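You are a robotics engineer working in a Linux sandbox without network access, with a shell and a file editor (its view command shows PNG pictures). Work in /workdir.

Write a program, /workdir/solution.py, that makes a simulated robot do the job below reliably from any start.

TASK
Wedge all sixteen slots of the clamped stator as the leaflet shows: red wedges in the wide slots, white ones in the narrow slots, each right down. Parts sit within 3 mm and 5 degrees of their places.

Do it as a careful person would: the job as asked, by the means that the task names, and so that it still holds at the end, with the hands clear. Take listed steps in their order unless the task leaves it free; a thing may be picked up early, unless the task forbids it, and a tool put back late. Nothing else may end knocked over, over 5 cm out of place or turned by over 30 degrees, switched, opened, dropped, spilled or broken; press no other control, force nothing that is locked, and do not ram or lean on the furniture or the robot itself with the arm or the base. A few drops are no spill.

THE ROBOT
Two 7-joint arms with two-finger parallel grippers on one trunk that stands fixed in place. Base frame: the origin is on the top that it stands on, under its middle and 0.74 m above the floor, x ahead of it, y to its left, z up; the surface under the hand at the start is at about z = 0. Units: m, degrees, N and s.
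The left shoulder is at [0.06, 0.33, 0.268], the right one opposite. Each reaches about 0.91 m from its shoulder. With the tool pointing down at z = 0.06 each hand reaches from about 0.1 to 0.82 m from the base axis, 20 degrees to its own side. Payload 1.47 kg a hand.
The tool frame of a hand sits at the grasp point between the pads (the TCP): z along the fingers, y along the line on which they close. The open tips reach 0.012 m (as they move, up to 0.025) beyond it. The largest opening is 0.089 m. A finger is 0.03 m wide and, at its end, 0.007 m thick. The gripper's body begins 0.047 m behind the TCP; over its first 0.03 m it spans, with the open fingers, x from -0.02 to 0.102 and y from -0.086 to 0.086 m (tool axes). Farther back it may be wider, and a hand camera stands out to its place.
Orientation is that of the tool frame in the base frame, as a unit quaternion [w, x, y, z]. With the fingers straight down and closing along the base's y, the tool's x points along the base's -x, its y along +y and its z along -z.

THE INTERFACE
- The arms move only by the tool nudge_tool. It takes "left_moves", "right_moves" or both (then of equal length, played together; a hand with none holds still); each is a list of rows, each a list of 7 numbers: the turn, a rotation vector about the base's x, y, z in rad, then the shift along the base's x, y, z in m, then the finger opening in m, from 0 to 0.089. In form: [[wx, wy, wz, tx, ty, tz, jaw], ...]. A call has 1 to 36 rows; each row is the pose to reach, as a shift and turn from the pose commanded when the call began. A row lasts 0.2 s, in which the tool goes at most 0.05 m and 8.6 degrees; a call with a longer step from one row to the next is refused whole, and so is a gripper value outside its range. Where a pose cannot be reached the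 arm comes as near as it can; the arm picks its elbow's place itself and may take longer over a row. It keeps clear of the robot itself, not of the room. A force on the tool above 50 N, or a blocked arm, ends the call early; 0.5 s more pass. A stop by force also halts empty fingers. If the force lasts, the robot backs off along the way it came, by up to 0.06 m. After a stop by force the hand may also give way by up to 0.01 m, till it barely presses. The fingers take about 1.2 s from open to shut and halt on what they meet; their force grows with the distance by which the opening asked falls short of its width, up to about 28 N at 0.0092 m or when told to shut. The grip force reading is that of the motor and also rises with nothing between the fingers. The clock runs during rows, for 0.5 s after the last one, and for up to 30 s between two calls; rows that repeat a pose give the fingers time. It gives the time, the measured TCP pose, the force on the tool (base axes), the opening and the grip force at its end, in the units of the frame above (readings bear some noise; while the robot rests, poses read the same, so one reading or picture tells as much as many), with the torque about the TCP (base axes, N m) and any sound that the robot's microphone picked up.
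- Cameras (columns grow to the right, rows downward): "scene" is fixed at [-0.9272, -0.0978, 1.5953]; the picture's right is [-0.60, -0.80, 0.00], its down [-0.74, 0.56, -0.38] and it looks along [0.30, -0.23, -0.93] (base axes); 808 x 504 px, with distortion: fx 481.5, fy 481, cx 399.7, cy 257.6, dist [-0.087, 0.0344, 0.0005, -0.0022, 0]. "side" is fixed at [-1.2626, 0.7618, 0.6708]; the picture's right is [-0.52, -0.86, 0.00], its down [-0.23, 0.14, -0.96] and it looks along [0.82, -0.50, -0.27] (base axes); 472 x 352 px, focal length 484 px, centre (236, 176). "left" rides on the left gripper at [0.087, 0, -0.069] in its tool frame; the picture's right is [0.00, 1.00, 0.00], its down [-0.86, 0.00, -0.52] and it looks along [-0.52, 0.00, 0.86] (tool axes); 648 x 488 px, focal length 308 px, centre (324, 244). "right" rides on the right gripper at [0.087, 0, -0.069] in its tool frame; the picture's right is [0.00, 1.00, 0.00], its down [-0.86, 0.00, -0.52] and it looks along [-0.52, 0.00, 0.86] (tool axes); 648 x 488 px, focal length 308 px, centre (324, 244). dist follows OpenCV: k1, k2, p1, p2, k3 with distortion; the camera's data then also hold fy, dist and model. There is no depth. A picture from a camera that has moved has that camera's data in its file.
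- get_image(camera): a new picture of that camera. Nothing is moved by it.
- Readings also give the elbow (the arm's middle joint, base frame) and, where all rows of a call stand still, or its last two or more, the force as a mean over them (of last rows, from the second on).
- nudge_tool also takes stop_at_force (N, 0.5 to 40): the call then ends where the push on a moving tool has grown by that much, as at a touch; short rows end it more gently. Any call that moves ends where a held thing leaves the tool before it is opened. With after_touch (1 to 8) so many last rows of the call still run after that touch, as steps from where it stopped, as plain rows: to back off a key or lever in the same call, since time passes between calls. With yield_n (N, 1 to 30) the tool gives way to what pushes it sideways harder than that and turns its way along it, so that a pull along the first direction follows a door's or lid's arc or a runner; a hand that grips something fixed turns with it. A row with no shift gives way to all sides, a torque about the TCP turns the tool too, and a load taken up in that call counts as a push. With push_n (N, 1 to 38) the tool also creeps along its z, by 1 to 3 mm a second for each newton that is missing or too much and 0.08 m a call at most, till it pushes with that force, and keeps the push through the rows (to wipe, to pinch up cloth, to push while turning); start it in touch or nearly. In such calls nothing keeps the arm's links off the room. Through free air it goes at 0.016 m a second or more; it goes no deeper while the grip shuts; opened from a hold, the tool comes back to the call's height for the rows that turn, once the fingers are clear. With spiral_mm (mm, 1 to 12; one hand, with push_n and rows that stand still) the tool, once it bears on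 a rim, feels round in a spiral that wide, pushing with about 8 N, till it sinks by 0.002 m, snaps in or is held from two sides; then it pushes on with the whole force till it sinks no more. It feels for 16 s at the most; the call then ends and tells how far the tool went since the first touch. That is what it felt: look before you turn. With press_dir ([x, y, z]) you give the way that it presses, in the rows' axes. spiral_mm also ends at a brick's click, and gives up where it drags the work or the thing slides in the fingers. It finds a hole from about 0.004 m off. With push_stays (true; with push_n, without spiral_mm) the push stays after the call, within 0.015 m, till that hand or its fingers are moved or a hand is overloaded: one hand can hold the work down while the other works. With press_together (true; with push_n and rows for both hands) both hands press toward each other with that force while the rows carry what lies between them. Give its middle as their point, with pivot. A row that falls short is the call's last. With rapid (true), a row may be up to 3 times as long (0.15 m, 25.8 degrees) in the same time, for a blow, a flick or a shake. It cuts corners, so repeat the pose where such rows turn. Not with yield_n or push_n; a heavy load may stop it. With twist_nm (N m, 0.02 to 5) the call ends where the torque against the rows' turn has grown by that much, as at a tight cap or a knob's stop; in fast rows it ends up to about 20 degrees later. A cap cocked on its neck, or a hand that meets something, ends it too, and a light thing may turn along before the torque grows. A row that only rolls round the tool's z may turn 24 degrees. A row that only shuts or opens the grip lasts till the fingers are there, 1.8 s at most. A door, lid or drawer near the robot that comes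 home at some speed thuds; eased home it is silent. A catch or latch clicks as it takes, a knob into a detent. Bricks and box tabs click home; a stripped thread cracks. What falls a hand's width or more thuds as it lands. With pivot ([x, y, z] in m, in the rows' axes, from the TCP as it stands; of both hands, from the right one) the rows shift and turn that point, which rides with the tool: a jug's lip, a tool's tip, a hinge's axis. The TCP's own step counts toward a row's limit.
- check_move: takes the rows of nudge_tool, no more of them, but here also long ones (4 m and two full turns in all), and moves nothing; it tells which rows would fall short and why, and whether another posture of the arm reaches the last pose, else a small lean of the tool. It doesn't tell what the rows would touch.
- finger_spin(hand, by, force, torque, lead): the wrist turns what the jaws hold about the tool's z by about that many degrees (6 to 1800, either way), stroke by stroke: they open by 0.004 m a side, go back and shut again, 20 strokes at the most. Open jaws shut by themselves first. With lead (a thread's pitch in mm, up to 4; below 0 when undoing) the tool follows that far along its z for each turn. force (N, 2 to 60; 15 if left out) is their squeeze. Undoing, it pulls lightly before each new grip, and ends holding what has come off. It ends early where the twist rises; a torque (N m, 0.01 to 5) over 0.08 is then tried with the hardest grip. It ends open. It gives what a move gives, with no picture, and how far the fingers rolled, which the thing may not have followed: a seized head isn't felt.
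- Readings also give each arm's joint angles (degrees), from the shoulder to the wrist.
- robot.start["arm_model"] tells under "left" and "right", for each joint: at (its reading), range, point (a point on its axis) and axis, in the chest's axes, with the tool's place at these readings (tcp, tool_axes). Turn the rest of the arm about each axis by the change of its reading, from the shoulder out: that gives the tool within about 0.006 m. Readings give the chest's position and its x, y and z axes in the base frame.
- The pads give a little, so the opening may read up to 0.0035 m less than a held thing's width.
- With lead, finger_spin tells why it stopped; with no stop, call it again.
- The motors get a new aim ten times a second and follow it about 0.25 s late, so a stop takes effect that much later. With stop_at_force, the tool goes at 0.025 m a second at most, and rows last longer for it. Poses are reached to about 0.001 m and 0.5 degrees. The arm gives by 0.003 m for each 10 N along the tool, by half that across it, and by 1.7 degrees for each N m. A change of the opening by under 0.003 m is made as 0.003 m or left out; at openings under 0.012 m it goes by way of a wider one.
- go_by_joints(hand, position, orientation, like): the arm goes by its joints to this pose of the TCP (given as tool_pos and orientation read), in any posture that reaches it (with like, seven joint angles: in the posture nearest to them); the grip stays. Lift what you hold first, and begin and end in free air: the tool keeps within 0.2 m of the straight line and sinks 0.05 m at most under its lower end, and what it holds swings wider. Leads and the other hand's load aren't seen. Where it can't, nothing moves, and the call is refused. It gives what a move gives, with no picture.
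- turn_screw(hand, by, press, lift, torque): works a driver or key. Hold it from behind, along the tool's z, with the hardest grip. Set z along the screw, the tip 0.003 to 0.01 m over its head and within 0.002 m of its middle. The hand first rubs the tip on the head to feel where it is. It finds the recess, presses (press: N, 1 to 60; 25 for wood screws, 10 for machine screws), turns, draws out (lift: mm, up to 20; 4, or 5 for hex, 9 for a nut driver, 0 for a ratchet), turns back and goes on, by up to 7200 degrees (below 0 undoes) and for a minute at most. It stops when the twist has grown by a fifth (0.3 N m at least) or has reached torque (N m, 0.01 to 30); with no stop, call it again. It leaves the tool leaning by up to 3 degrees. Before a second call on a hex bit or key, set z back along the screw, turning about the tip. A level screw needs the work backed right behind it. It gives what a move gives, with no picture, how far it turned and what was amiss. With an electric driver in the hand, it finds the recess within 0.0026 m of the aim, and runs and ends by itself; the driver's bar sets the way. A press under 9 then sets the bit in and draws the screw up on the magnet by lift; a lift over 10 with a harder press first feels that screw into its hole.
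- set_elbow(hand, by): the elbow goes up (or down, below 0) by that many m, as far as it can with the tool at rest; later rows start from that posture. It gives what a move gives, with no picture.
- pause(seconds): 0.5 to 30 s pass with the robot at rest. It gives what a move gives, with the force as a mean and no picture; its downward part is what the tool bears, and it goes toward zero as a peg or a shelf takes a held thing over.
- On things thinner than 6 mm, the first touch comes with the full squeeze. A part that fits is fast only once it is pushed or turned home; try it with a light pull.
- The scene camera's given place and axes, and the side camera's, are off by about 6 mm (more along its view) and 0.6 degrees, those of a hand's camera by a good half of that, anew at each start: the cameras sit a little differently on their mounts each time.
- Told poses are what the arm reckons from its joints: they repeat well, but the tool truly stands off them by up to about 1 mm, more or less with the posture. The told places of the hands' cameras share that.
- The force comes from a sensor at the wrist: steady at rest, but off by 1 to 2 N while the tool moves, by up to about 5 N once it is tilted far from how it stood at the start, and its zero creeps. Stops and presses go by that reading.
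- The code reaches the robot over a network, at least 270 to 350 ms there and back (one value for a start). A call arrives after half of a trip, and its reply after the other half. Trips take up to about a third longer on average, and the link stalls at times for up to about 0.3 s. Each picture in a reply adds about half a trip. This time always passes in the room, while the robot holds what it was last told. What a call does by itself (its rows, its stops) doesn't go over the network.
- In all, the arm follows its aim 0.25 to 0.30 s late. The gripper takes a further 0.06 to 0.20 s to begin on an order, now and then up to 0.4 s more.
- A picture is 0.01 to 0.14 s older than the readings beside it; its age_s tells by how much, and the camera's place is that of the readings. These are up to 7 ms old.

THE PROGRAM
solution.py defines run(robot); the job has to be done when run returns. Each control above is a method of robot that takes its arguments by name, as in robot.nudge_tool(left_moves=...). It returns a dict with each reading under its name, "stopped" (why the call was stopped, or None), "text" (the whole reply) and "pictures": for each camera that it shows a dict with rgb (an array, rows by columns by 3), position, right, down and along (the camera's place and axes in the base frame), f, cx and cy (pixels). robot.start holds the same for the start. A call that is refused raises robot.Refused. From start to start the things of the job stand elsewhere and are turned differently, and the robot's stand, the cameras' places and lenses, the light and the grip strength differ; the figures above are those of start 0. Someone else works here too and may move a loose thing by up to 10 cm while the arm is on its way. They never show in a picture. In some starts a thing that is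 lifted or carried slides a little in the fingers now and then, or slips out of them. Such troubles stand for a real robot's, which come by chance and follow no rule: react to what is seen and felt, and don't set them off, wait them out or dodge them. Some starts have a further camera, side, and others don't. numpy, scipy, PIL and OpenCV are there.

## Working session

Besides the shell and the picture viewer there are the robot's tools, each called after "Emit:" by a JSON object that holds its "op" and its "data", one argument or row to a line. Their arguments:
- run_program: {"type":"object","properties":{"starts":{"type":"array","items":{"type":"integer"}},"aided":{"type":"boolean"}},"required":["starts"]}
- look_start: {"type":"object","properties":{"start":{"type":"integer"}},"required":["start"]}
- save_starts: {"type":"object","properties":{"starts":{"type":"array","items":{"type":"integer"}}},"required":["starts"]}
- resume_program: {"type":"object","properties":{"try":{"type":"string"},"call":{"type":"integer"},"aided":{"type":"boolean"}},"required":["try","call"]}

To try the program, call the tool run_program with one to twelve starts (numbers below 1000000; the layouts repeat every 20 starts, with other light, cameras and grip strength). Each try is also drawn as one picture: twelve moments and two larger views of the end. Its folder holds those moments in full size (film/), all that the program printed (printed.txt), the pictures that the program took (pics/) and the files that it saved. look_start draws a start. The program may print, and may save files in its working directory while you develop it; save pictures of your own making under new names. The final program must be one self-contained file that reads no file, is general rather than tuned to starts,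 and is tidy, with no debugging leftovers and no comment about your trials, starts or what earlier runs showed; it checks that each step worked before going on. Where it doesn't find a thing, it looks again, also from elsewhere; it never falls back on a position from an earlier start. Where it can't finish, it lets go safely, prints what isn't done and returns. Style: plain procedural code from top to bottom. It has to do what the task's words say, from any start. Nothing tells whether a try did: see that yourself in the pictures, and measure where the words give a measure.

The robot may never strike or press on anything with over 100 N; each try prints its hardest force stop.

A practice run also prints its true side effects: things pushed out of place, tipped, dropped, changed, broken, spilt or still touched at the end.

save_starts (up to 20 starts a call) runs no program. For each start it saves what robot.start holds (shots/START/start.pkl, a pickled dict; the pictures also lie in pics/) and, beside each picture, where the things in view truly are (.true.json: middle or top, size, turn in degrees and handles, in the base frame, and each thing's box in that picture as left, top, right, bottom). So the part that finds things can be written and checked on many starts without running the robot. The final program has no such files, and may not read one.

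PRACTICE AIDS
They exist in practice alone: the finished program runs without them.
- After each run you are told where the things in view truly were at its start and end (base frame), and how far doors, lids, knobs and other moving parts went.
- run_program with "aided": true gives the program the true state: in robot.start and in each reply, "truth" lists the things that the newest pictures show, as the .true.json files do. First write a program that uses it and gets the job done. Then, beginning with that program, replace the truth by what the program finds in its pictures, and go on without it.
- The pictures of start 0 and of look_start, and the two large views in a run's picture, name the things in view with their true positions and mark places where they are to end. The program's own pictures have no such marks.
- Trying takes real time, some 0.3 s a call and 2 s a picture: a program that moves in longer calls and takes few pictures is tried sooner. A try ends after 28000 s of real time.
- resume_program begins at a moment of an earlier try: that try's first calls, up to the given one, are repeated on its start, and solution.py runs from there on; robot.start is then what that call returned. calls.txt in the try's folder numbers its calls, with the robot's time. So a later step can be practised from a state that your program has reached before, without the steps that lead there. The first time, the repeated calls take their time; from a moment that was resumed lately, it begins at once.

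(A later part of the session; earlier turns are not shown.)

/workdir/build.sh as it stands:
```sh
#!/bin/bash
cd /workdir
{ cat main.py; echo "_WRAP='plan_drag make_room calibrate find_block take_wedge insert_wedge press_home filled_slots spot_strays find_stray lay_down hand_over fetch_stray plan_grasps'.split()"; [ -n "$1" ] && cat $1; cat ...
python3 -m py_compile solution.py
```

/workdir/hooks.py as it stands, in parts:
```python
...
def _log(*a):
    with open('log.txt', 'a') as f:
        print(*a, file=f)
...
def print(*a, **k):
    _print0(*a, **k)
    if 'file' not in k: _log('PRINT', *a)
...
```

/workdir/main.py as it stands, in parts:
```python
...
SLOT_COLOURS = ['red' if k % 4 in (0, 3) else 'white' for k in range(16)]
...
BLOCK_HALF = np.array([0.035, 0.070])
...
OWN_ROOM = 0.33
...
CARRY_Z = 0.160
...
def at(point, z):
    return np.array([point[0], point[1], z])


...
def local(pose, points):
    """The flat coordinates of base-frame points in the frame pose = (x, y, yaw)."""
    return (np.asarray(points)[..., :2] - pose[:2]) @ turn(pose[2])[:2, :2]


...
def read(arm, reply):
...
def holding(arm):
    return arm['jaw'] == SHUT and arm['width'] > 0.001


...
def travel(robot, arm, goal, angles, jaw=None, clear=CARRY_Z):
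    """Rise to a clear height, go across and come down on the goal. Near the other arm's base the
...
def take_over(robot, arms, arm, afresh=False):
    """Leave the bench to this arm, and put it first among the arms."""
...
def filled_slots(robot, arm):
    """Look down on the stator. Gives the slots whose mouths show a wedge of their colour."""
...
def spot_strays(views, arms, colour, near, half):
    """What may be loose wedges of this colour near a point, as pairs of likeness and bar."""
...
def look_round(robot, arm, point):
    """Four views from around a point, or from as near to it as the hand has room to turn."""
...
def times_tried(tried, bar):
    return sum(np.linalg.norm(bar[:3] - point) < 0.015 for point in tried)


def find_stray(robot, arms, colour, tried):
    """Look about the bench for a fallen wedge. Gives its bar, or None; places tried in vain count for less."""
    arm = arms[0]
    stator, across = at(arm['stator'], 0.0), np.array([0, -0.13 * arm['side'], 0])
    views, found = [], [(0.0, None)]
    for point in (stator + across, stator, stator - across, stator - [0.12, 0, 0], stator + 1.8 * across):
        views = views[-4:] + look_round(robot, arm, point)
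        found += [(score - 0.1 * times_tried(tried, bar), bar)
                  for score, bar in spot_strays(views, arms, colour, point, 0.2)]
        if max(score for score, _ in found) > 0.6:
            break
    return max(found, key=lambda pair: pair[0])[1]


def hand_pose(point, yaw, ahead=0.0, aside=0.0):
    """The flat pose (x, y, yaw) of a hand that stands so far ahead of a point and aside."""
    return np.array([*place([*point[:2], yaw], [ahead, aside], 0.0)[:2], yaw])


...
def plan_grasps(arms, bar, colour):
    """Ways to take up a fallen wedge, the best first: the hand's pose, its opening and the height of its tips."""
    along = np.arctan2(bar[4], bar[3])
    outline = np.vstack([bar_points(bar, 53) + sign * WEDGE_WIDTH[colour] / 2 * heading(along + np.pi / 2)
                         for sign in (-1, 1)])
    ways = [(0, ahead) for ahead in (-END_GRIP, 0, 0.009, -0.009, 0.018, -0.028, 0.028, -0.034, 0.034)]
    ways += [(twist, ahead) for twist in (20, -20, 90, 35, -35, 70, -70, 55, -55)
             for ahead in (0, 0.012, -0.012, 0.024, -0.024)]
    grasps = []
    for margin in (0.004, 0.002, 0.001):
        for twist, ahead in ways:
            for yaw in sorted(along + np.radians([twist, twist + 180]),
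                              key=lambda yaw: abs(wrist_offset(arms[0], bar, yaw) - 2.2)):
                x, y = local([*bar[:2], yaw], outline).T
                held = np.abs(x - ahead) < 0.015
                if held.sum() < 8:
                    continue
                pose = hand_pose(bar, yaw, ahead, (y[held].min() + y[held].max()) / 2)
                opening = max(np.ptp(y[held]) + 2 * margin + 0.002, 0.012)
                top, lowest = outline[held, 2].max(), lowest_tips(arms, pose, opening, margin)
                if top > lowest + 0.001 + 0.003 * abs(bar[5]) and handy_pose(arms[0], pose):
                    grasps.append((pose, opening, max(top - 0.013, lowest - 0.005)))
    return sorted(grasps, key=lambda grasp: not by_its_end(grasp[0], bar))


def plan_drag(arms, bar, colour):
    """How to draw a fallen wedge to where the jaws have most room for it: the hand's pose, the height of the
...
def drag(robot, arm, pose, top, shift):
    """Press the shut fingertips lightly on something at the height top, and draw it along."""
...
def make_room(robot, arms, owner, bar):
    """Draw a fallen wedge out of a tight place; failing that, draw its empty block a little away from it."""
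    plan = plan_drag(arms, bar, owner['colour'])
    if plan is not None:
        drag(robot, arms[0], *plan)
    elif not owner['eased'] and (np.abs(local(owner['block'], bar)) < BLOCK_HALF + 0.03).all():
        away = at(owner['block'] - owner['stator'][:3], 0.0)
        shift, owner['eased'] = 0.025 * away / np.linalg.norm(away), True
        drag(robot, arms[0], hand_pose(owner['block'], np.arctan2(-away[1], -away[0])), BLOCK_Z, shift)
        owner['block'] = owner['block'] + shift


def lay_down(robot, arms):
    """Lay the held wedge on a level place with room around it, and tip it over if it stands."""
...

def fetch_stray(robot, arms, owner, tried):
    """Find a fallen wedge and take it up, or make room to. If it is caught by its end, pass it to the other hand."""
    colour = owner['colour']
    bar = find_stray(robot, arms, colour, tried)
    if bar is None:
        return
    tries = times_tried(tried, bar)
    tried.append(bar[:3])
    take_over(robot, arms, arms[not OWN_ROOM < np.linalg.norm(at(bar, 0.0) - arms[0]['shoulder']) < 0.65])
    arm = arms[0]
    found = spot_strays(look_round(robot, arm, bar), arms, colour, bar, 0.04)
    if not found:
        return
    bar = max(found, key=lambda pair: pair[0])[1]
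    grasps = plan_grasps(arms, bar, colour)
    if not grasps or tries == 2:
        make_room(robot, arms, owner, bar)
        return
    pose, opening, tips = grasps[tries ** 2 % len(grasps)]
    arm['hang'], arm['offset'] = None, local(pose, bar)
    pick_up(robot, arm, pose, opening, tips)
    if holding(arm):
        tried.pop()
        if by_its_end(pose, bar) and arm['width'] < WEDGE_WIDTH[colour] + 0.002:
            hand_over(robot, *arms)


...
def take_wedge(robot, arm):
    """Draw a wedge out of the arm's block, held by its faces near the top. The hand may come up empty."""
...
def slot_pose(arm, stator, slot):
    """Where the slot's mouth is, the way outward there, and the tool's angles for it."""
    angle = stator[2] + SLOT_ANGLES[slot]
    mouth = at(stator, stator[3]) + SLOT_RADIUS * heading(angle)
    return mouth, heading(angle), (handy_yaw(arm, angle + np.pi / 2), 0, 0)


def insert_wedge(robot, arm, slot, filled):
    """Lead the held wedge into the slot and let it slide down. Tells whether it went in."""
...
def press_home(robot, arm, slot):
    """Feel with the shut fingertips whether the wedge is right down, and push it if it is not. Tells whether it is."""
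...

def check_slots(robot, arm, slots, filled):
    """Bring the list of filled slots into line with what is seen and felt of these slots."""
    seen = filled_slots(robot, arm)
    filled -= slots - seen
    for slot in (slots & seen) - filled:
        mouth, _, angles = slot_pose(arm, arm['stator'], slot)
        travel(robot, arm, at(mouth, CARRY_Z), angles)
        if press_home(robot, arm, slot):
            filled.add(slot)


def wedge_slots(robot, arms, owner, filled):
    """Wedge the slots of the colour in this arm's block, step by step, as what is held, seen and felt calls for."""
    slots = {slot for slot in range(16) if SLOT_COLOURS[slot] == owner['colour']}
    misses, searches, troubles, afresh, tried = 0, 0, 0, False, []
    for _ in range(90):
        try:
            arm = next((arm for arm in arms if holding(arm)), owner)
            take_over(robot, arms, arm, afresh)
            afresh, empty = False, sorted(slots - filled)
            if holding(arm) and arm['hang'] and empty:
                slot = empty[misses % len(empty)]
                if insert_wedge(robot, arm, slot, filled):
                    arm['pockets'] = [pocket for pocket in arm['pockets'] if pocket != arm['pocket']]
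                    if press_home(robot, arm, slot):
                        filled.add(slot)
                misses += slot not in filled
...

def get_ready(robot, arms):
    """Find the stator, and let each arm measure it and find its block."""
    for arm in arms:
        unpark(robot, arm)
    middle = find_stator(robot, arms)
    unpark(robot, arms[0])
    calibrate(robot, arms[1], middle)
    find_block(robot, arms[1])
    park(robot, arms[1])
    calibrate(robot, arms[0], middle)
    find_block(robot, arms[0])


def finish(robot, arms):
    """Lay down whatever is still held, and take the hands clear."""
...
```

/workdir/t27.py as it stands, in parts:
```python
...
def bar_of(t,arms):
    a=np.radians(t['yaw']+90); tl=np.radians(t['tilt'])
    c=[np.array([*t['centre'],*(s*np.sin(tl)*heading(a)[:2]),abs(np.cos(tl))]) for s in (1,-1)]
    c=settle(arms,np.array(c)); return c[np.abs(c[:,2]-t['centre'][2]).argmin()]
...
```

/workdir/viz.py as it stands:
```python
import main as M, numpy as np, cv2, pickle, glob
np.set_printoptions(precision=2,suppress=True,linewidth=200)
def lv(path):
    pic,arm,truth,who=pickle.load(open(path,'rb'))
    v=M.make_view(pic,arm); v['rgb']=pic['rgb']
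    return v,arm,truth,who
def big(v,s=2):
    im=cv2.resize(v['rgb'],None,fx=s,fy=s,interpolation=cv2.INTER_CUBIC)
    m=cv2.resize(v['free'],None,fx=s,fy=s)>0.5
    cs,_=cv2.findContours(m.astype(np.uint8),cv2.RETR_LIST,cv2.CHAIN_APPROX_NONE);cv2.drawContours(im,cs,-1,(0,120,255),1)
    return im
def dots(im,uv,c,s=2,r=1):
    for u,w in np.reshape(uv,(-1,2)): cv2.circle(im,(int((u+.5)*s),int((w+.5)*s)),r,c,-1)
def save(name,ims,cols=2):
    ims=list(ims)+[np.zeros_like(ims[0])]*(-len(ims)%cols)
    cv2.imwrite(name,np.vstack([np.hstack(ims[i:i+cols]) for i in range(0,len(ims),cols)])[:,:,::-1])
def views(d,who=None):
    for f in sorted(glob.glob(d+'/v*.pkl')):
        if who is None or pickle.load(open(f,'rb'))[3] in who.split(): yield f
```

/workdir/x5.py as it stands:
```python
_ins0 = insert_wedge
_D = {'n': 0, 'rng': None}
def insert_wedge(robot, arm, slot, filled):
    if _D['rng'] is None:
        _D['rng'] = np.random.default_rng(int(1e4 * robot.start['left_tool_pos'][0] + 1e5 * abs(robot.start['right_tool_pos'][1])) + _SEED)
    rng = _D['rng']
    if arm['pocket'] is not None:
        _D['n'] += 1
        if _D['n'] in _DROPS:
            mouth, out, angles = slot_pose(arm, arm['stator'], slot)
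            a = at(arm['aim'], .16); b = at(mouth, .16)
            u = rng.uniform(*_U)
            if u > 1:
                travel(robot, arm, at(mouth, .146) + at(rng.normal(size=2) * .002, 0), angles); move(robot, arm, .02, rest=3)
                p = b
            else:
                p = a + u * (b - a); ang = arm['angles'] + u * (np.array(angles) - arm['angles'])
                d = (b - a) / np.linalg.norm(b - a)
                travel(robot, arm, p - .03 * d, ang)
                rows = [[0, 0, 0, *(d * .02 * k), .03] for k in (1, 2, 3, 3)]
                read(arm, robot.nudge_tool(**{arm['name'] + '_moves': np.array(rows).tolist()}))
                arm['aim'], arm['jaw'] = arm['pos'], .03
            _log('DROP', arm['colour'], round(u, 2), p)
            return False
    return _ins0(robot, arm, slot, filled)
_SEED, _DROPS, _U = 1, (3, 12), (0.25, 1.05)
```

```bash
cd /workdir && ./lg 022_start22 '^$' 230 | sed -n 60,110p; cat runs/022_start*/log.txt | grep -E "press_home<" | awk '{print}' | grep -oE "\[[-0-9., ]+\] F" | tr -d '[],F' | awk '{printf "%.4f\n",$3}' | sort | uniq -c
```

```text
55 image right insert_wedge<insert_wedge
      truth [('wide', [0.311, -0.033, 0.11], -79.0, 0)]
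56 122.2 nudge r insert_wedge<insert_wedge [0.3114, -0.0333, 0.1118] F [0.5, -0.1, -0.1] w 0.0027 [13, -5, 35, 143, 5, 41, -55]  
57 124.7 nudge r insert_wedge<insert_wedge [0.3111, -0.0327, 0.136] F [-0.1, 0.2, -0.2] w 0.0129 [14, -9, 35, 141, 7, 46, -57]  
       insert_wedge -> True
58 128.5 nudge r press_home<wedge_slots [0.3079, -0.0328, 0.1023] F [-0.6, -0.5, 1.8] w 0.0 [14, -4, 36, 144, 4, 39, -54] stopped in row 13 (right hand): the force on the tool changed by as much as was asked; the commanded pose no
       press_home -> True
59 133.2 nudge r travel<take_wedge [0.2652, 0.154, 0.0997] F [0.1, 0.0, 0.1] w 0.018 [31, 24, 38, 113, -20, 49, 18]  
60 image right take_wedge
61 136.9 nudge r take_wedge<wedge_slots [0.2651, 0.1539, 0.0618] F [0.3, 0.0, 0.2] w 0.018 [33, 28, 35, 114, -24, 44, 20]  
62 139.0 nudge r take_wedge<wedge_slots [0.2652, 0.1539, 0.062] F [0.2, 0.1, 0.4] w 0.0027 [33, 28, 35, 114, -24, 44, 20]  
63 140.8 nudge r take_wedge<wedge_slots [0.2657, 0.154, 0.0912] F [0.0, -0.2, -0.1] w 0.0027 [32, 25, 37, 113, -21, 48, 18]  
       take_wedge -> None
64 146.1 nudge r travel<insert_wedge<insert_wedge [0.2817, -0.0042, 0.1456] F [0.2, -0.1, -0.1] w 0.0027 [15, -10, 40, 139, 8, 48, -120]  
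65 image right insert_wedge<insert_wedge
      truth [('wide', [0.281, -0.004, 0.11], -11.0, 0)]
66 150.3 nudge r insert_wedge<insert_wedge [0.2823, -0.0041, 0.1122] F [3.3, 0.1, 1.0] w 0.0027 [14, -5, 41, 142, 4, 41, -116]  
67 152.7 nudge r insert_wedge<insert_wedge [0.2822, -0.0043, 0.1359] F [0.1, -0.3, -0.2] w 0.0129 [15, -8, 40, 140, 7, 46, -119]  
       insert_wedge -> True
68 156.6 nudge r press_home<wedge_slots [0.2818, -0.0079, 0.102] F [-0.2, 0.1, 0.7] w 0.0 [10, -4, 45, 143, 4, 40, -116] stopped in row 13 (right hand): the force on the tool changed by as much as was asked; the commanded pose now
       press_home -> True
69 162.9 nudge r travel<take_wedge [0.2163, 0.1362, 0.0999] F [0.1, 0.1, 0.0] w 0.018 [25, 21, 48, 121, -22, 47, 23]  
70 image right take_wedge
71 166.6 nudge r take_wedge<wedge_slots [0.2157, 0.1365, 0.0625] F [0.2, 0.2, 0.0] w 0.018 [28, 25, 44, 122, -27, 42, 27]  
72 168.7 nudge r take_wedge<wedge_slots [0.2156, 0.1364, 0.0623] F [0.2, 0.2, 0.0] w 0.0027 [28, 25, 44, 122, -27, 42, 27]  
73 170.6 nudge r take_wedge<wedge_slots [0.2163, 0.1364, 0.0915] F [0.3, -0.3, -0.4] w 0.0027 [26, 22, 47, 121, -22, 45, 24]  
       take_wedge -> None
74 175.8 nudge r travel<insert_wedge [0.2557, 0.0277, 0.1596] F [-0.3, 0.1, 0.0] w 0.0027 [8, -10, 51, 135, 10, 51, -135]  
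75 177.4 nudge r insert_wedge<wedge_slots [0.2761, -0.0287, 0.1599] F [-0.1, 0.0, 0.1] w 0.03 [10, -18, 43, 142, 16, 52, -146]  
DROP red 0.98 [ 0.2662 -0.0007  0.16  ]
       insert_wedge -> False
76 183.9 nudge r travel<take_wedge [0.2164, 0.1362, 0.0994] F [-0.1, 0.2, 0.0] w 0.018 [20, 23, 54, 120, -25, 47, 26]  
77 image right take_wedge
      truth [('wide', [0.223, 0.08, 0.002], -140.0, 90)]
78 187.6 nudge r take_wedge<wedge_slots [0.2163, 0.1367, 0.0622] F [0.0, 0.1, 0.0] w 0.018 [23, 27, 49, 121, -31, 43, 30]  
79 189.5 nudge r take_wedge<wedge_slots [0.2163, 0.1367, 0.0623] F [-0.3, 0.3, 0.2] w 0.0 [23, 27, 49, 121, -31, 43, 30]  
80 190.7 nudge r take_wedge<wedge_slots [0.2163, 0.1367, 0.1005] F [-0.2, 0.0, -0.2] w 0.0 [20, 23, 53, 120, -25, 47, 26]  
       take_wedge -> None
81 194.2 nudge r travel<take_wedge [0.2161, 0.1365, 0.1001] F [-0.2, -0.1, 0.1] w 0.018 [19, 23, 54, 120, -26, 48, 26]  
82 image right take_wedge
      truth [('wide', [0.223, 0.08, 0.002], -140.0, 90)]
83 197.9 nudge r take_wedge<wedge_slots [0.2161, 0.1367, 0.0616] F [0.0, 0.3, 0.3] w 0.018 [23, 28, 49, 121, -31, 43, 30]  
84 199.8 nudge r take_wedge<wedge_slots [0.2162, 0.1367, 0.0618] F [-0.3, 0.2, 0.0] w 0.0 [23, 28, 49, 121, -31, 43, 30]  
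85 201.1 nudge r take_wedge<wedge_slots [0.216, 0.1373, 0.0994] F [-0.1, 0.0, 0.0] w 0.0 [20, 23, 54, 120, -25, 47, 26]  
       take_wedge -> None
86 204.5 nudge r travel<take_wedge [0.233, 0.1707, 0.1] F [0.0, -0.1, 0.3] w 0.018 [24, 30, 51, 111, -30, 52, 28]  
87 image right take_wedge
      truth [('wide', [0.223, 0.08, 0.002], -140.0, 90)]
88 208.3 nudge r take_wedge<wedge_slots [0.2331, 0.1708, 0.0619] F [-0.3, -0.3, 0.1] w 0.018 [27, 34, 47, 112, -34, 48, 30]  
89 210.1 nudge r take_wedge<wedge_slots [0.2333, 0.1709, 0.062] F [-0.3, 0.0, 0.1] w 0.0027 [27, 34, 47, 112, -34, 48, 30]  
90 212.0 nudge r take_wedge<wedge_slots [0.2336, 0.1703, 0.0921] F [-0.2, 0.2, -0.2] w 0.0027 [25, 31, 50, 111, -30, 51, 28]  
      1 0.1002
      1 0.1005
      1 0.1014
      2 0.1015
      3 0.1016
      2 0.1017
      4 0.1019
     12 0.1020
     23 0.1021
     25 0.1022
     25 0.1023
     24 0.1024
     25 0.1025
     22 0.1026
      9 0.1027
      5 0.1028
      5 0.1029
      1 0.1030
      1 0.1047
      1 0.1053
      1 0.1059
```

```bash
cd /workdir && grep -nE "press_home<" runs/022_start*/log.txt | grep -E "0\.(100[25]|1047|1053|1059|1014|1015)\] F" | cut -c1-220; ./story 022_start23 | tail -20; ./story 022_start31 | tail -12
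```

```text
runs/022_start20/log.txt:371:277 727.6 nudge l press_home<wedge_slots [0.2932, -0.1188, 0.1047] F [-0.9, 0.6, -0.3] w 0.0 [25, 20, 39, 117, -17, 47, -71] stopped in row 12 (left hand): the force on the tool changed by as
runs/022_start20/log.txt:372:278 729.0 nudge l press_home<wedge_slots [0.2939, -0.1192, 0.1053] F [-2.6, 5.4, 11.6] w 0.0 [24, 20, 39, 118, -17, 47, -71]  
runs/022_start23/log.txt:118:95 223.1 nudge r press_home<wedge_slots [0.2944, -0.0329, 0.1005] F [3.3, -0.9, 3.2] w 0.0 [20, -6, 31, 146, 5, 38, -31]  
runs/022_start23/log.txt:148:115 275.9 nudge r press_home<wedge_slots [0.3196, -0.0709, 0.1002] F [0.9, 2.8, 2.8] w 0.0 [24, -7, 20, 148, 4, 38, -127]  
runs/022_start25/log.txt:759:501 1261.1 nudge l press_home<wedge_slots [0.352, 0.0272, 0.1014] F [-0.7, 1.5, 0.8] w 0.0 [31, 2, 14, 137, -1, 40, -9] stopped in row 13 (left hand): the force on the tool changed by as much
runs/022_start25/log.txt:773:511 1287.4 nudge l press_home<wedge_slots [0.3431, 0.0362, 0.1015] F [-0.5, 1.5, 0.8] w 0.0 [31, 0, 14, 139, 0, 40, 11] stopped in row 13 (left hand): the force on the tool changed by as much
runs/022_start25/log.txt:837:558 1402.8 nudge l press_home<wedge_slots [0.3055, -0.0192, 0.1015] F [-0.3, 1.1, 0.7] w 0.0 [31, 3, 23, 136, -2, 40, 22] stopped in row 13 (left hand): the force on the tool changed by as mu
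runs/022_start31/log.txt:581:412 1094.5 nudge l press_home<check_slots [0.2996, 0.0781, 0.1059] F [-0.5, 0.2, -0.7] w 0.0 [7, -15, 39, 151, 14, 40, -88] stopped in row 18 (left hand): the force on the tool changed by as 
DROP red 0.97 [0.3174 0.0001 0.16 ]
 truth [('wide', [0.324, -0.034, 0.028], -172.0, 90)]
 find_stray -> [ 0.3248 -0.0367 0.0274 -0.1535 0.9882 0. ]
 plan 7 [(([ 0.3244, -0.0355, 4.8553]), (0.0140), (0.0209))] offset [([0., 0.])]
163 404.2 nudge r pick_up [0.3245, -0.0354, 0.0513] F [0.4, -0.3, 0.5] w 0.0137 : touch
166 410.9 nudge r pick_up [0.3249, -0.0358, 0.1599] F [0.4, -0.5, -0.5] w 0.0084 
 lay_down -> None
 truth [('wide', [0.248, 0.106, 0.02], -150.0, 90)]
 find_stray -> [ 0.2477 0.1055 0.0194 0.5115 -0.8593 0. ]
 plan 220 [(([ 0.2389, 0.121 , -1.0323]), (0.0180), (0.0129))] offset [([ 0.018, -0. ])]
191 476.4 nudge r pick_up [0.2389, 0.1216, 0.0432] F [0.7, -0.8, 0.8] w 0.0184 : touch
194 483.2 nudge r pick_up [0.2381, 0.1211, 0.1603] F [0.0, -0.7, -0.6] w 0.0084 
 hand_over -> None
DROP white 0.88 [ 0.2871 -0.0398 0.16 ]
 truth [('narr', [0.295, -0.044, 0.072], 3.0, 90)]
 lay_down -> None
 truth [('narr', [0.297, -0.043, 0.072], 7.0, 90), ('narr', [0.203, 0.013, 0.003], -90.0, 90)]
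 truth [('narr', [0.296, -0.043, 0.072], 5.0, 90), ('narr', [0.203, 0.013, 0.003], -90.0, 90)]
PRINT All eight red wedges are in and down.
PRINT All eight white wedges are in and down.
239 632.6 nudge r pick_up [0.3161, 0.2053, 0.1607] F [-0.2, -0.2, -0.4] w 0.0029 
 lay_down -> None
 truth [('wide', [0.326, 0.199, 0.004], 60.0, 90)]
 find_stray -> [ 0.3257 0.1993 0.0014 0.8607 -0.5091 0. ]
 plan 41 [(([ 0.3097, 0.2075, -0.5294]), (0.0180), (-0.005))] offset [([ 0.018, -0. ])]
272 719.2 nudge r pick_up [0.3098, 0.2082, 0.0252] F [-0.2, -0.4, 0.4] w 0.0185 : touch
275 726.3 nudge r pick_up [0.3096, 0.2082, 0.1602] F [-0.2, -0.1, -0.6] w 0.0029 
 hand_over -> None
DROP white 1.02 [0.2944 0.0814 0.16 ]
 truth [('narr', [0.289, 0.072, 0.089], -124.0, 26)]
PRINT All eight red wedges are in and down.
PRINT All eight white wedges are in and down.
```

```bash
cd /workdir && cat > t29.py <<'E'
import glob,re,ast,numpy as np
T=[];F=[]
for f in sorted(glob.glob('runs/022_*/log.txt')):
    truths=[]
    for l in open(f):
        if l.strip().startswith('truth'):
            truths=(truths+[ast.literal_eval(l.strip()[6:])])[-8:]
        if l.strip().startswith('spot ['):
            c=ast.literal_eval(l.strip()[5:])
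            pts=[t[1] for tt in truths for t in tt]
            for s,b in c:
                d=min([np.linalg.norm(np.subtract(b[:3],p)) for p in pts] or [1])
                (T if d<0.02 else F).append((s,f[9:16],b[:3]))
print(np.sort([t[0] for t in T]))
for x in sorted(F,reverse=True)[:40]: print(x)
print(len(F))
E
python3 t29.py
```

```text
[0.3  0.36 0.37 0.41 0.41 0.41 0.41 0.42 0.42 0.43 0.43 0.43 0.44 0.44
 0.44 0.44 0.46 0.47 0.48 0.49 0.49 0.52 0.54 0.54 0.54 0.55 0.55 0.55
 0.56 0.58 0.58 0.59 0.59 0.59 0.59 0.59 0.59 0.59 0.59 0.59 0.59 0.6
 0.6  0.6  0.6  0.6  0.6  0.6  0.6  0.6  0.6  0.6  0.6  0.6  0.6  0.6
 0.61 0.61 0.61 0.61 0.61 0.61 0.61 0.61 0.62 0.62 0.62 0.62 0.62 0.62
 0.62 0.62 0.62 0.62 0.62 0.62 0.62 0.63 0.63 0.63 0.63 0.63 0.63 0.63
 0.63 0.63 0.63 0.63 0.63 0.63 0.63 0.63 0.63 0.64 0.64 0.64 0.64 0.64
 0.64 0.64 0.64 0.64 0.64 0.64 0.64 0.64 0.64 0.65 0.65 0.65 0.65 0.65
 0.65 0.65 0.65 0.66 0.66 0.66 0.66 0.66 0.66 0.66 0.66 0.66 0.66 0.66
 0.66 0.66 0.66 0.66 0.66 0.66 0.66 0.67 0.67 0.67 0.67 0.67 0.67 0.67
 0.67 0.67 0.67 0.67 0.67 0.67 0.67 0.67 0.67 0.67 0.67 0.67 0.67 0.67
 0.67 0.67 0.67 0.67 0.67 0.67 0.67 0.67 0.67 0.67 0.67 0.67 0.67 0.67
 0.68 0.68 0.68 0.68 0.68 0.68 0.68 0.68 0.68 0.68 0.68 0.68 0.68 0.68
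 0.68 0.68 0.68 0.68 0.69 0.69 0.69 0.69 0.69 0.69 0.69 0.7  0.7  0.7
 0.7  0.7  0.7  0.7  0.7  0.7  0.7  0.7  0.71 0.71 0.71 0.71 0.71 0.71
 0.72 0.72 0.72 0.72 0.72 0.72 0.72 0.72 0.72 0.73 0.73 0.73 0.73 0.73
 0.73 0.73 0.73 0.73 0.74 0.74 0.74 0.74 0.74 0.74 0.74 0.74 0.74 0.75
 0.75 0.75 0.75 0.75 0.75 0.75 0.75 0.75 0.75 0.76 0.76 0.76 0.76 0.76
 0.76 0.76 0.76 0.76 0.76 0.76 0.76 0.76 0.77 0.77 0.77 0.77 0.77 0.77
 0.77 0.77 0.77 0.77 0.77 0.77 0.77 0.77 0.78 0.78 0.78 0.78 0.78 0.78
 0.79 0.79 0.79 0.79 0.79 0.8  0.8  0.8  0.8  0.8  0.8  0.8  0.8  0.8
 0.8  0.8  0.81 0.81 0.81 0.81 0.81 0.81 0.81 0.82 0.82 0.82 0.82 0.82
 0.82 0.82 0.82 0.82 0.82 0.83 0.84 0.85 0.85]
(0.43, 'start37', [0.301, 0.043, 0.064])
(0.42, 'start39', [0.285, -0.053, 0.045])
(0.41, 'start30', [0.297, -0.113, 0.08])
(0.4, 'start25', [0.257, 0.012, 0.019])
(0.39, 'start25', [0.257, 0.014, 0.019])
(0.39, 'start25', [0.257, 0.01, 0.019])
(0.38, 'start37', [0.301, 0.043, 0.064])
(0.38, 'start25', [0.257, 0.017, 0.019])
(0.37, 'start25', [0.319, 0.022, 0.045])
(0.36, 'start21', [0.346, -0.122, 0.023])
(0.35, 'start37', [0.292, -0.038, 0.019])
(0.35, 'start21', [0.346, -0.121, 0.023])
(0.35, 'start21', [0.346, -0.121, 0.022])
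(0.35, 'start21', [0.346, -0.122, 0.023])
(0.35, 'start21', [0.346, -0.122, 0.023])
(0.34, 'start38', [0.322, -0.187, 0.019])
(0.34, 'start25', [0.369, 0.423, 0.005])
(0.34, 'start24', [0.202, 0.032, 0.075])
(0.34, 'start21', [0.346, -0.122, 0.023])
(0.34, 'start21', [0.346, -0.122, 0.023])
(0.34, 'start21', [0.245, -0.072, 0.086])
(0.33, 'start39', [0.252, -0.067, 0.073])
(0.33, 'start37', [0.306, -0.037, 0.019])
(0.33, 'start21', [0.348, -0.099, 0.022])
(0.33, 'start21', [0.346, -0.122, 0.023])
(0.32, 'start37', [0.339, 0.086, 0.064])
(0.32, 'start37', [0.284, 0.07, 0.087])
(0.32, 'start37', [0.284, 0.069, 0.086])
(0.32, 'start37', [0.284, 0.068, 0.087])
(0.32, 'start30', [0.338, -0.187, 0.019])
(0.32, 'start25', [0.368, 0.423, 0.005])
(0.32, 'start24', [0.195, 0.027, 0.086])
(0.32, 'start21', [0.348, -0.1, 0.022])
(0.32, 'start21', [0.348, -0.101, 0.022])
(0.32, 'start21', [0.347, -0.102, 0.022])
(0.32, 'start21', [0.347, -0.102, 0.022])
(0.32, 'start21', [0.347, -0.104, 0.022])
(0.32, 'start21', [0.286, -0.013, 0.064])
(0.31, 'start30', [0.36, -0.187, 0.019])
(0.31, 'start25', [0.368, 0.424, 0.004])
45
```

```bash
cd /workdir && cat > p1.py <<'E'
s=open('main.py').read()
def rep(a,b):
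    global s
    assert s.count(a)==1,(s.count(a),a)
    s=s.replace(a,b)
rep("""    return sum(np.linalg.norm(bar[:3] - point) < 0.015 for point in tried)""",
    """    return sum(np.linalg.norm(bar[:3] - point) < 0.008 for point in tried)""")
i=s.index("def find_stray("); j=s.index("def hand_pose(")
s=s[:i]+'''def find_strays(robot, arms, colour, tried):
    """Look about the bench until a fallen wedge shows plainly. Gives pairs of likeness and bar,
    the most promising first; places tried in vain count for less."""
    arm = arms[0]
    stator, across = at(arm['stator'], 0.0), np.array([0, -0.13 * arm['side'], 0])
    views, found = [], []

    def promise(pair):
        return pair[0] - 0.1 * times_tried(tried, pair[1])

    for point in (stator + across, stator, stator - across, stator - [0.12, 0, 0], stator + 1.8 * across):
        views = views[-4:] + look_round(robot, arm, point)
        found = sorted(found + spot_strays(views, arms, colour, point, 0.2), key=promise, reverse=True)
        if found and promise(found[0]) > 0.6:
            break
    return found


'''+s[j:]
rep("for margin in (0.004, 0.002, 0.001):","for margin in (0.004, 0.002):")
rep("""    plan = plan_drag(arms, bar, owner['colour'])
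    if plan is not None:
        drag(robot, arms[0], *plan)
    elif not owner['eased'] and (np.abs(local(owner['block'], bar)) < BLOCK_HALF + 0.03).all():
""","""    plan = plan_drag(arms, bar, owner['colour'])
    beside_block = (np.abs(local(owner['block'], bar)) < BLOCK_HALF + 0.03).all()
    if plan is not None:
        drag(robot, arms[0], *plan)
    elif beside_block and not owner['pockets'] and not owner['eased']:
""")
rep('''def fetch_stray(robot, arms, owner, tried):
    """Find a fallen wedge and take it up, or make room to. If it is caught by its end, pass it to the other hand."""
    colour = owner['colour']
    bar = find_stray(robot, arms, colour, tried)
    if bar is None:
        return
    tries = times_tried(tried, bar)
''','''def fetch_stray(robot, arms, owner, bar, tried):
    """Take up a fallen wedge, or make room to. If it is caught by its end, pass it to the other hand."""
    colour, tries = owner['colour'], times_tried(tried, bar)
''')
i=s.index("def check_slots("); j=s.index("def get_ready(")
s=s[:i]+'''def trace_wedge(robot, arms, owner, doubtful, filled, tried):
    """Go after a wedge that is missing. If none lies about, it may have dropped into one of the doubtful
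    slots, which look filled: feel those."""
    found = find_strays(robot, arms, owner['colour'], tried)
    if doubtful and all(score < 0.45 for score, _ in found):
        for slot in doubtful:
            mouth, _, angles = slot_pose(arms[0], arms[0]['stator'], slot)
            travel(robot, arms[0], at(mouth, CARRY_Z), angles)
            if press_home(robot, arms[0], slot):
                filled.add(slot)
    elif found:
        fetch_stray(robot, arms, owner, found[0][1], tried)


def wedge_slots(robot, arms, owner, filled):
    """Wedge the slots of the colour in this arm's block, step by step, as what is held, seen and felt calls for."""
    slots = {slot for slot in range(16) if SLOT_COLOURS[slot] == owner['colour']}
    searches, troubles, afresh, seen, missed, tried = 0, 0, False, set(), [], []
    for _ in range(90):
        try:
            arm = next((arm for arm in arms if holding(arm)), owner)
            take_over(robot, arms, arm, afresh)
            afresh, empty = False, sorted(slots - filled)
            if holding(arm) and arm['hang'] and empty:
                slot = min(empty, key=lambda slot: missed.count(slot) + (slot in seen))
                missed.append(slot)
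                if insert_wedge(robot, arm, slot, filled):
                    arm['pockets'] = [pocket for pocket in arm['pockets'] if pocket != arm['pocket']]
                    if press_home(robot, arm, slot):
                        filled.add(slot)
            elif holding(arm):
                lay_down(robot, arms)
            elif empty and owner['pockets'] and (len(empty) <= len(owner['pockets']) or searches >= 4):
                take_wedge(robot, arm)
            else:
                seen = slots & filled_slots(robot, arm)
                filled -= slots - seen
                if slots <= filled or searches >= 16:
                    return
                if len(slots - filled) > len(owner['pockets']):
                    searches += 1
                    trace_wedge(robot, arms, owner, seen - filled, filled, tried)
        except (Trouble, robot.Refused) as trouble:
            print('Trouble:', trouble)
            troubles, afresh = troubles + 1, True
            if troubles > 10:
                return


'''+s[j:]
rep("""            wedge_slots(robot, arms, owner, filled)
        finish(robot, arms)
    except (Trouble, robot.Refused) as trouble:
        print('Stopped:', trouble)
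""","""            wedge_slots(robot, arms, owner, filled)
    except (Trouble, robot.Refused) as trouble:
        print('Stopped:', trouble)
    try:
        finish(robot, arms)
    except (Trouble, robot.Refused) as trouble:
        print('The hands could not be taken clear:', trouble)
""")
open('main.py','w').write(s)
E
python3 p1.py && sed -i 's/ find_stray / find_strays /' build.sh && python3 -m py_compile main.py && awk 'length>120' main.py; python3 -m pyflakes main.py 2>/dev/null; cat > t30.py <<'E'
from t27 import *
import time
n=0
for run,f,t,arm,o in S:
    arms=[arm,o]; b=bar_of(t,arms); col='red' if t['name'][0]=='w' else 'white'
    if np.linalg.norm(at(b,0)-arm['shoulder'])<OWN_ROOM: arms=arms[::-1]
    r=plan_grasps(arms,b,col); n+=1
    if len(r)<1:
        t0=time.time()
        p=plan_drag(arms,b,col)
        print(f[5:-4],local(arm['stator'],b).round(3)*1000,b[2].round(3),b[3:].round(2),len(r),p and p[2].round(3),round(time.time()-t0,1))
print(n)
E
python3 t30.py
```

```text
013_start34/v0171 [-19.  -0.] 0.027 [0.02 1.   0.  ] 0 [0.02 0.   0.  ] 1.2
015_start17/v0102 [-44. 118.] 0.001 [0.91 0.41 0.  ] 0 [0.04 0.03 0.  ] 1.8
015_start17/v0139 [-8. 10.] 0.027 [-0.72 -0.69  0.  ] 0 [ 0.01 -0.01  0.  ] 1.4
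015_start17/v0244 [ 43. -55.] 0.019 [-0.6 -0.8  0. ] 0 [-0.03 -0.04  0.  ] 1.0
015_start19/v0119 [-18. 109.] 0.001 [0.91 0.41 0.  ] 0 None 1.0
015_start19/v0199 [ -28. -118.] 0.001 [0.74 0.67 0.  ] 0 [-0.05  0.    0.  ] 2.1
015_start21/v0119 [16.  9.] 0.027 [ 0.45 -0.89  0.  ] 0 [-0.02 -0.01  0.  ] 1.1
019_start17/v0067 [-80.  58.] 0.001 [-0.09  1.    0.  ] 0 [-0.04 -0.03  0.  ] 2.0
019_start17/v0380 [-268.  185.] 0.001 [ 0.91 -0.41  0.  ] 0 None 0.9
019_start19/v0067 [ 21. 110.] 0.001 [ 0.99 -0.12  0.  ] 0 None 0.9
019_start19/v0236 [-9. -5.] 0.027 [ 0.52 -0.86  0.  ] 0 [0.01 0.01 0.  ] 1.6
019_start19/v0814 [-3. 14.] 0.033 [ 0.96 -0.12  0.24] 0 [ 0.01 -0.02  0.  ] 1.5
019_start24/v0101 [ 16. 124.] 0.001 [ 0.64 -0.77  0.  ] 0 [-0.05  0.    0.  ] 1.7
019_start24/v0650 [14.  5.] 0.027 [ 0.28 -0.96  0.  ] 0 [-0.01  0.    0.  ] 1.3
70
```

```bash
cd /workdir && sed -i 's/seen, missed, tried/seen, aimed, tried/; s/missed\.count(slot)/aimed.count(slot)/; s/missed\.append(slot)/aimed.append(slot)/' main.py && python3 - <<'E'
s=open('/workdir/x5.py').read()
s=s.replace("        if _D['n'] in _DROPS:","        if _D['n'] == _INSLOT:\n            _log('DROP in slot', _ins0(robot, arm, slot, filled)); return False\n        if _D['n'] in _DROPS:")
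s=s.replace("_SEED, _DROPS, _U = 1, (3, 12), (0.25, 1.05)","_SEED, _DROPS, _U, _INSLOT = 2, (3, 12), (0.25, 1.05), 15")
open('/workdir/x7.py','w').write(s)
E
./build.sh x7.py
```

```text
(no output)
```

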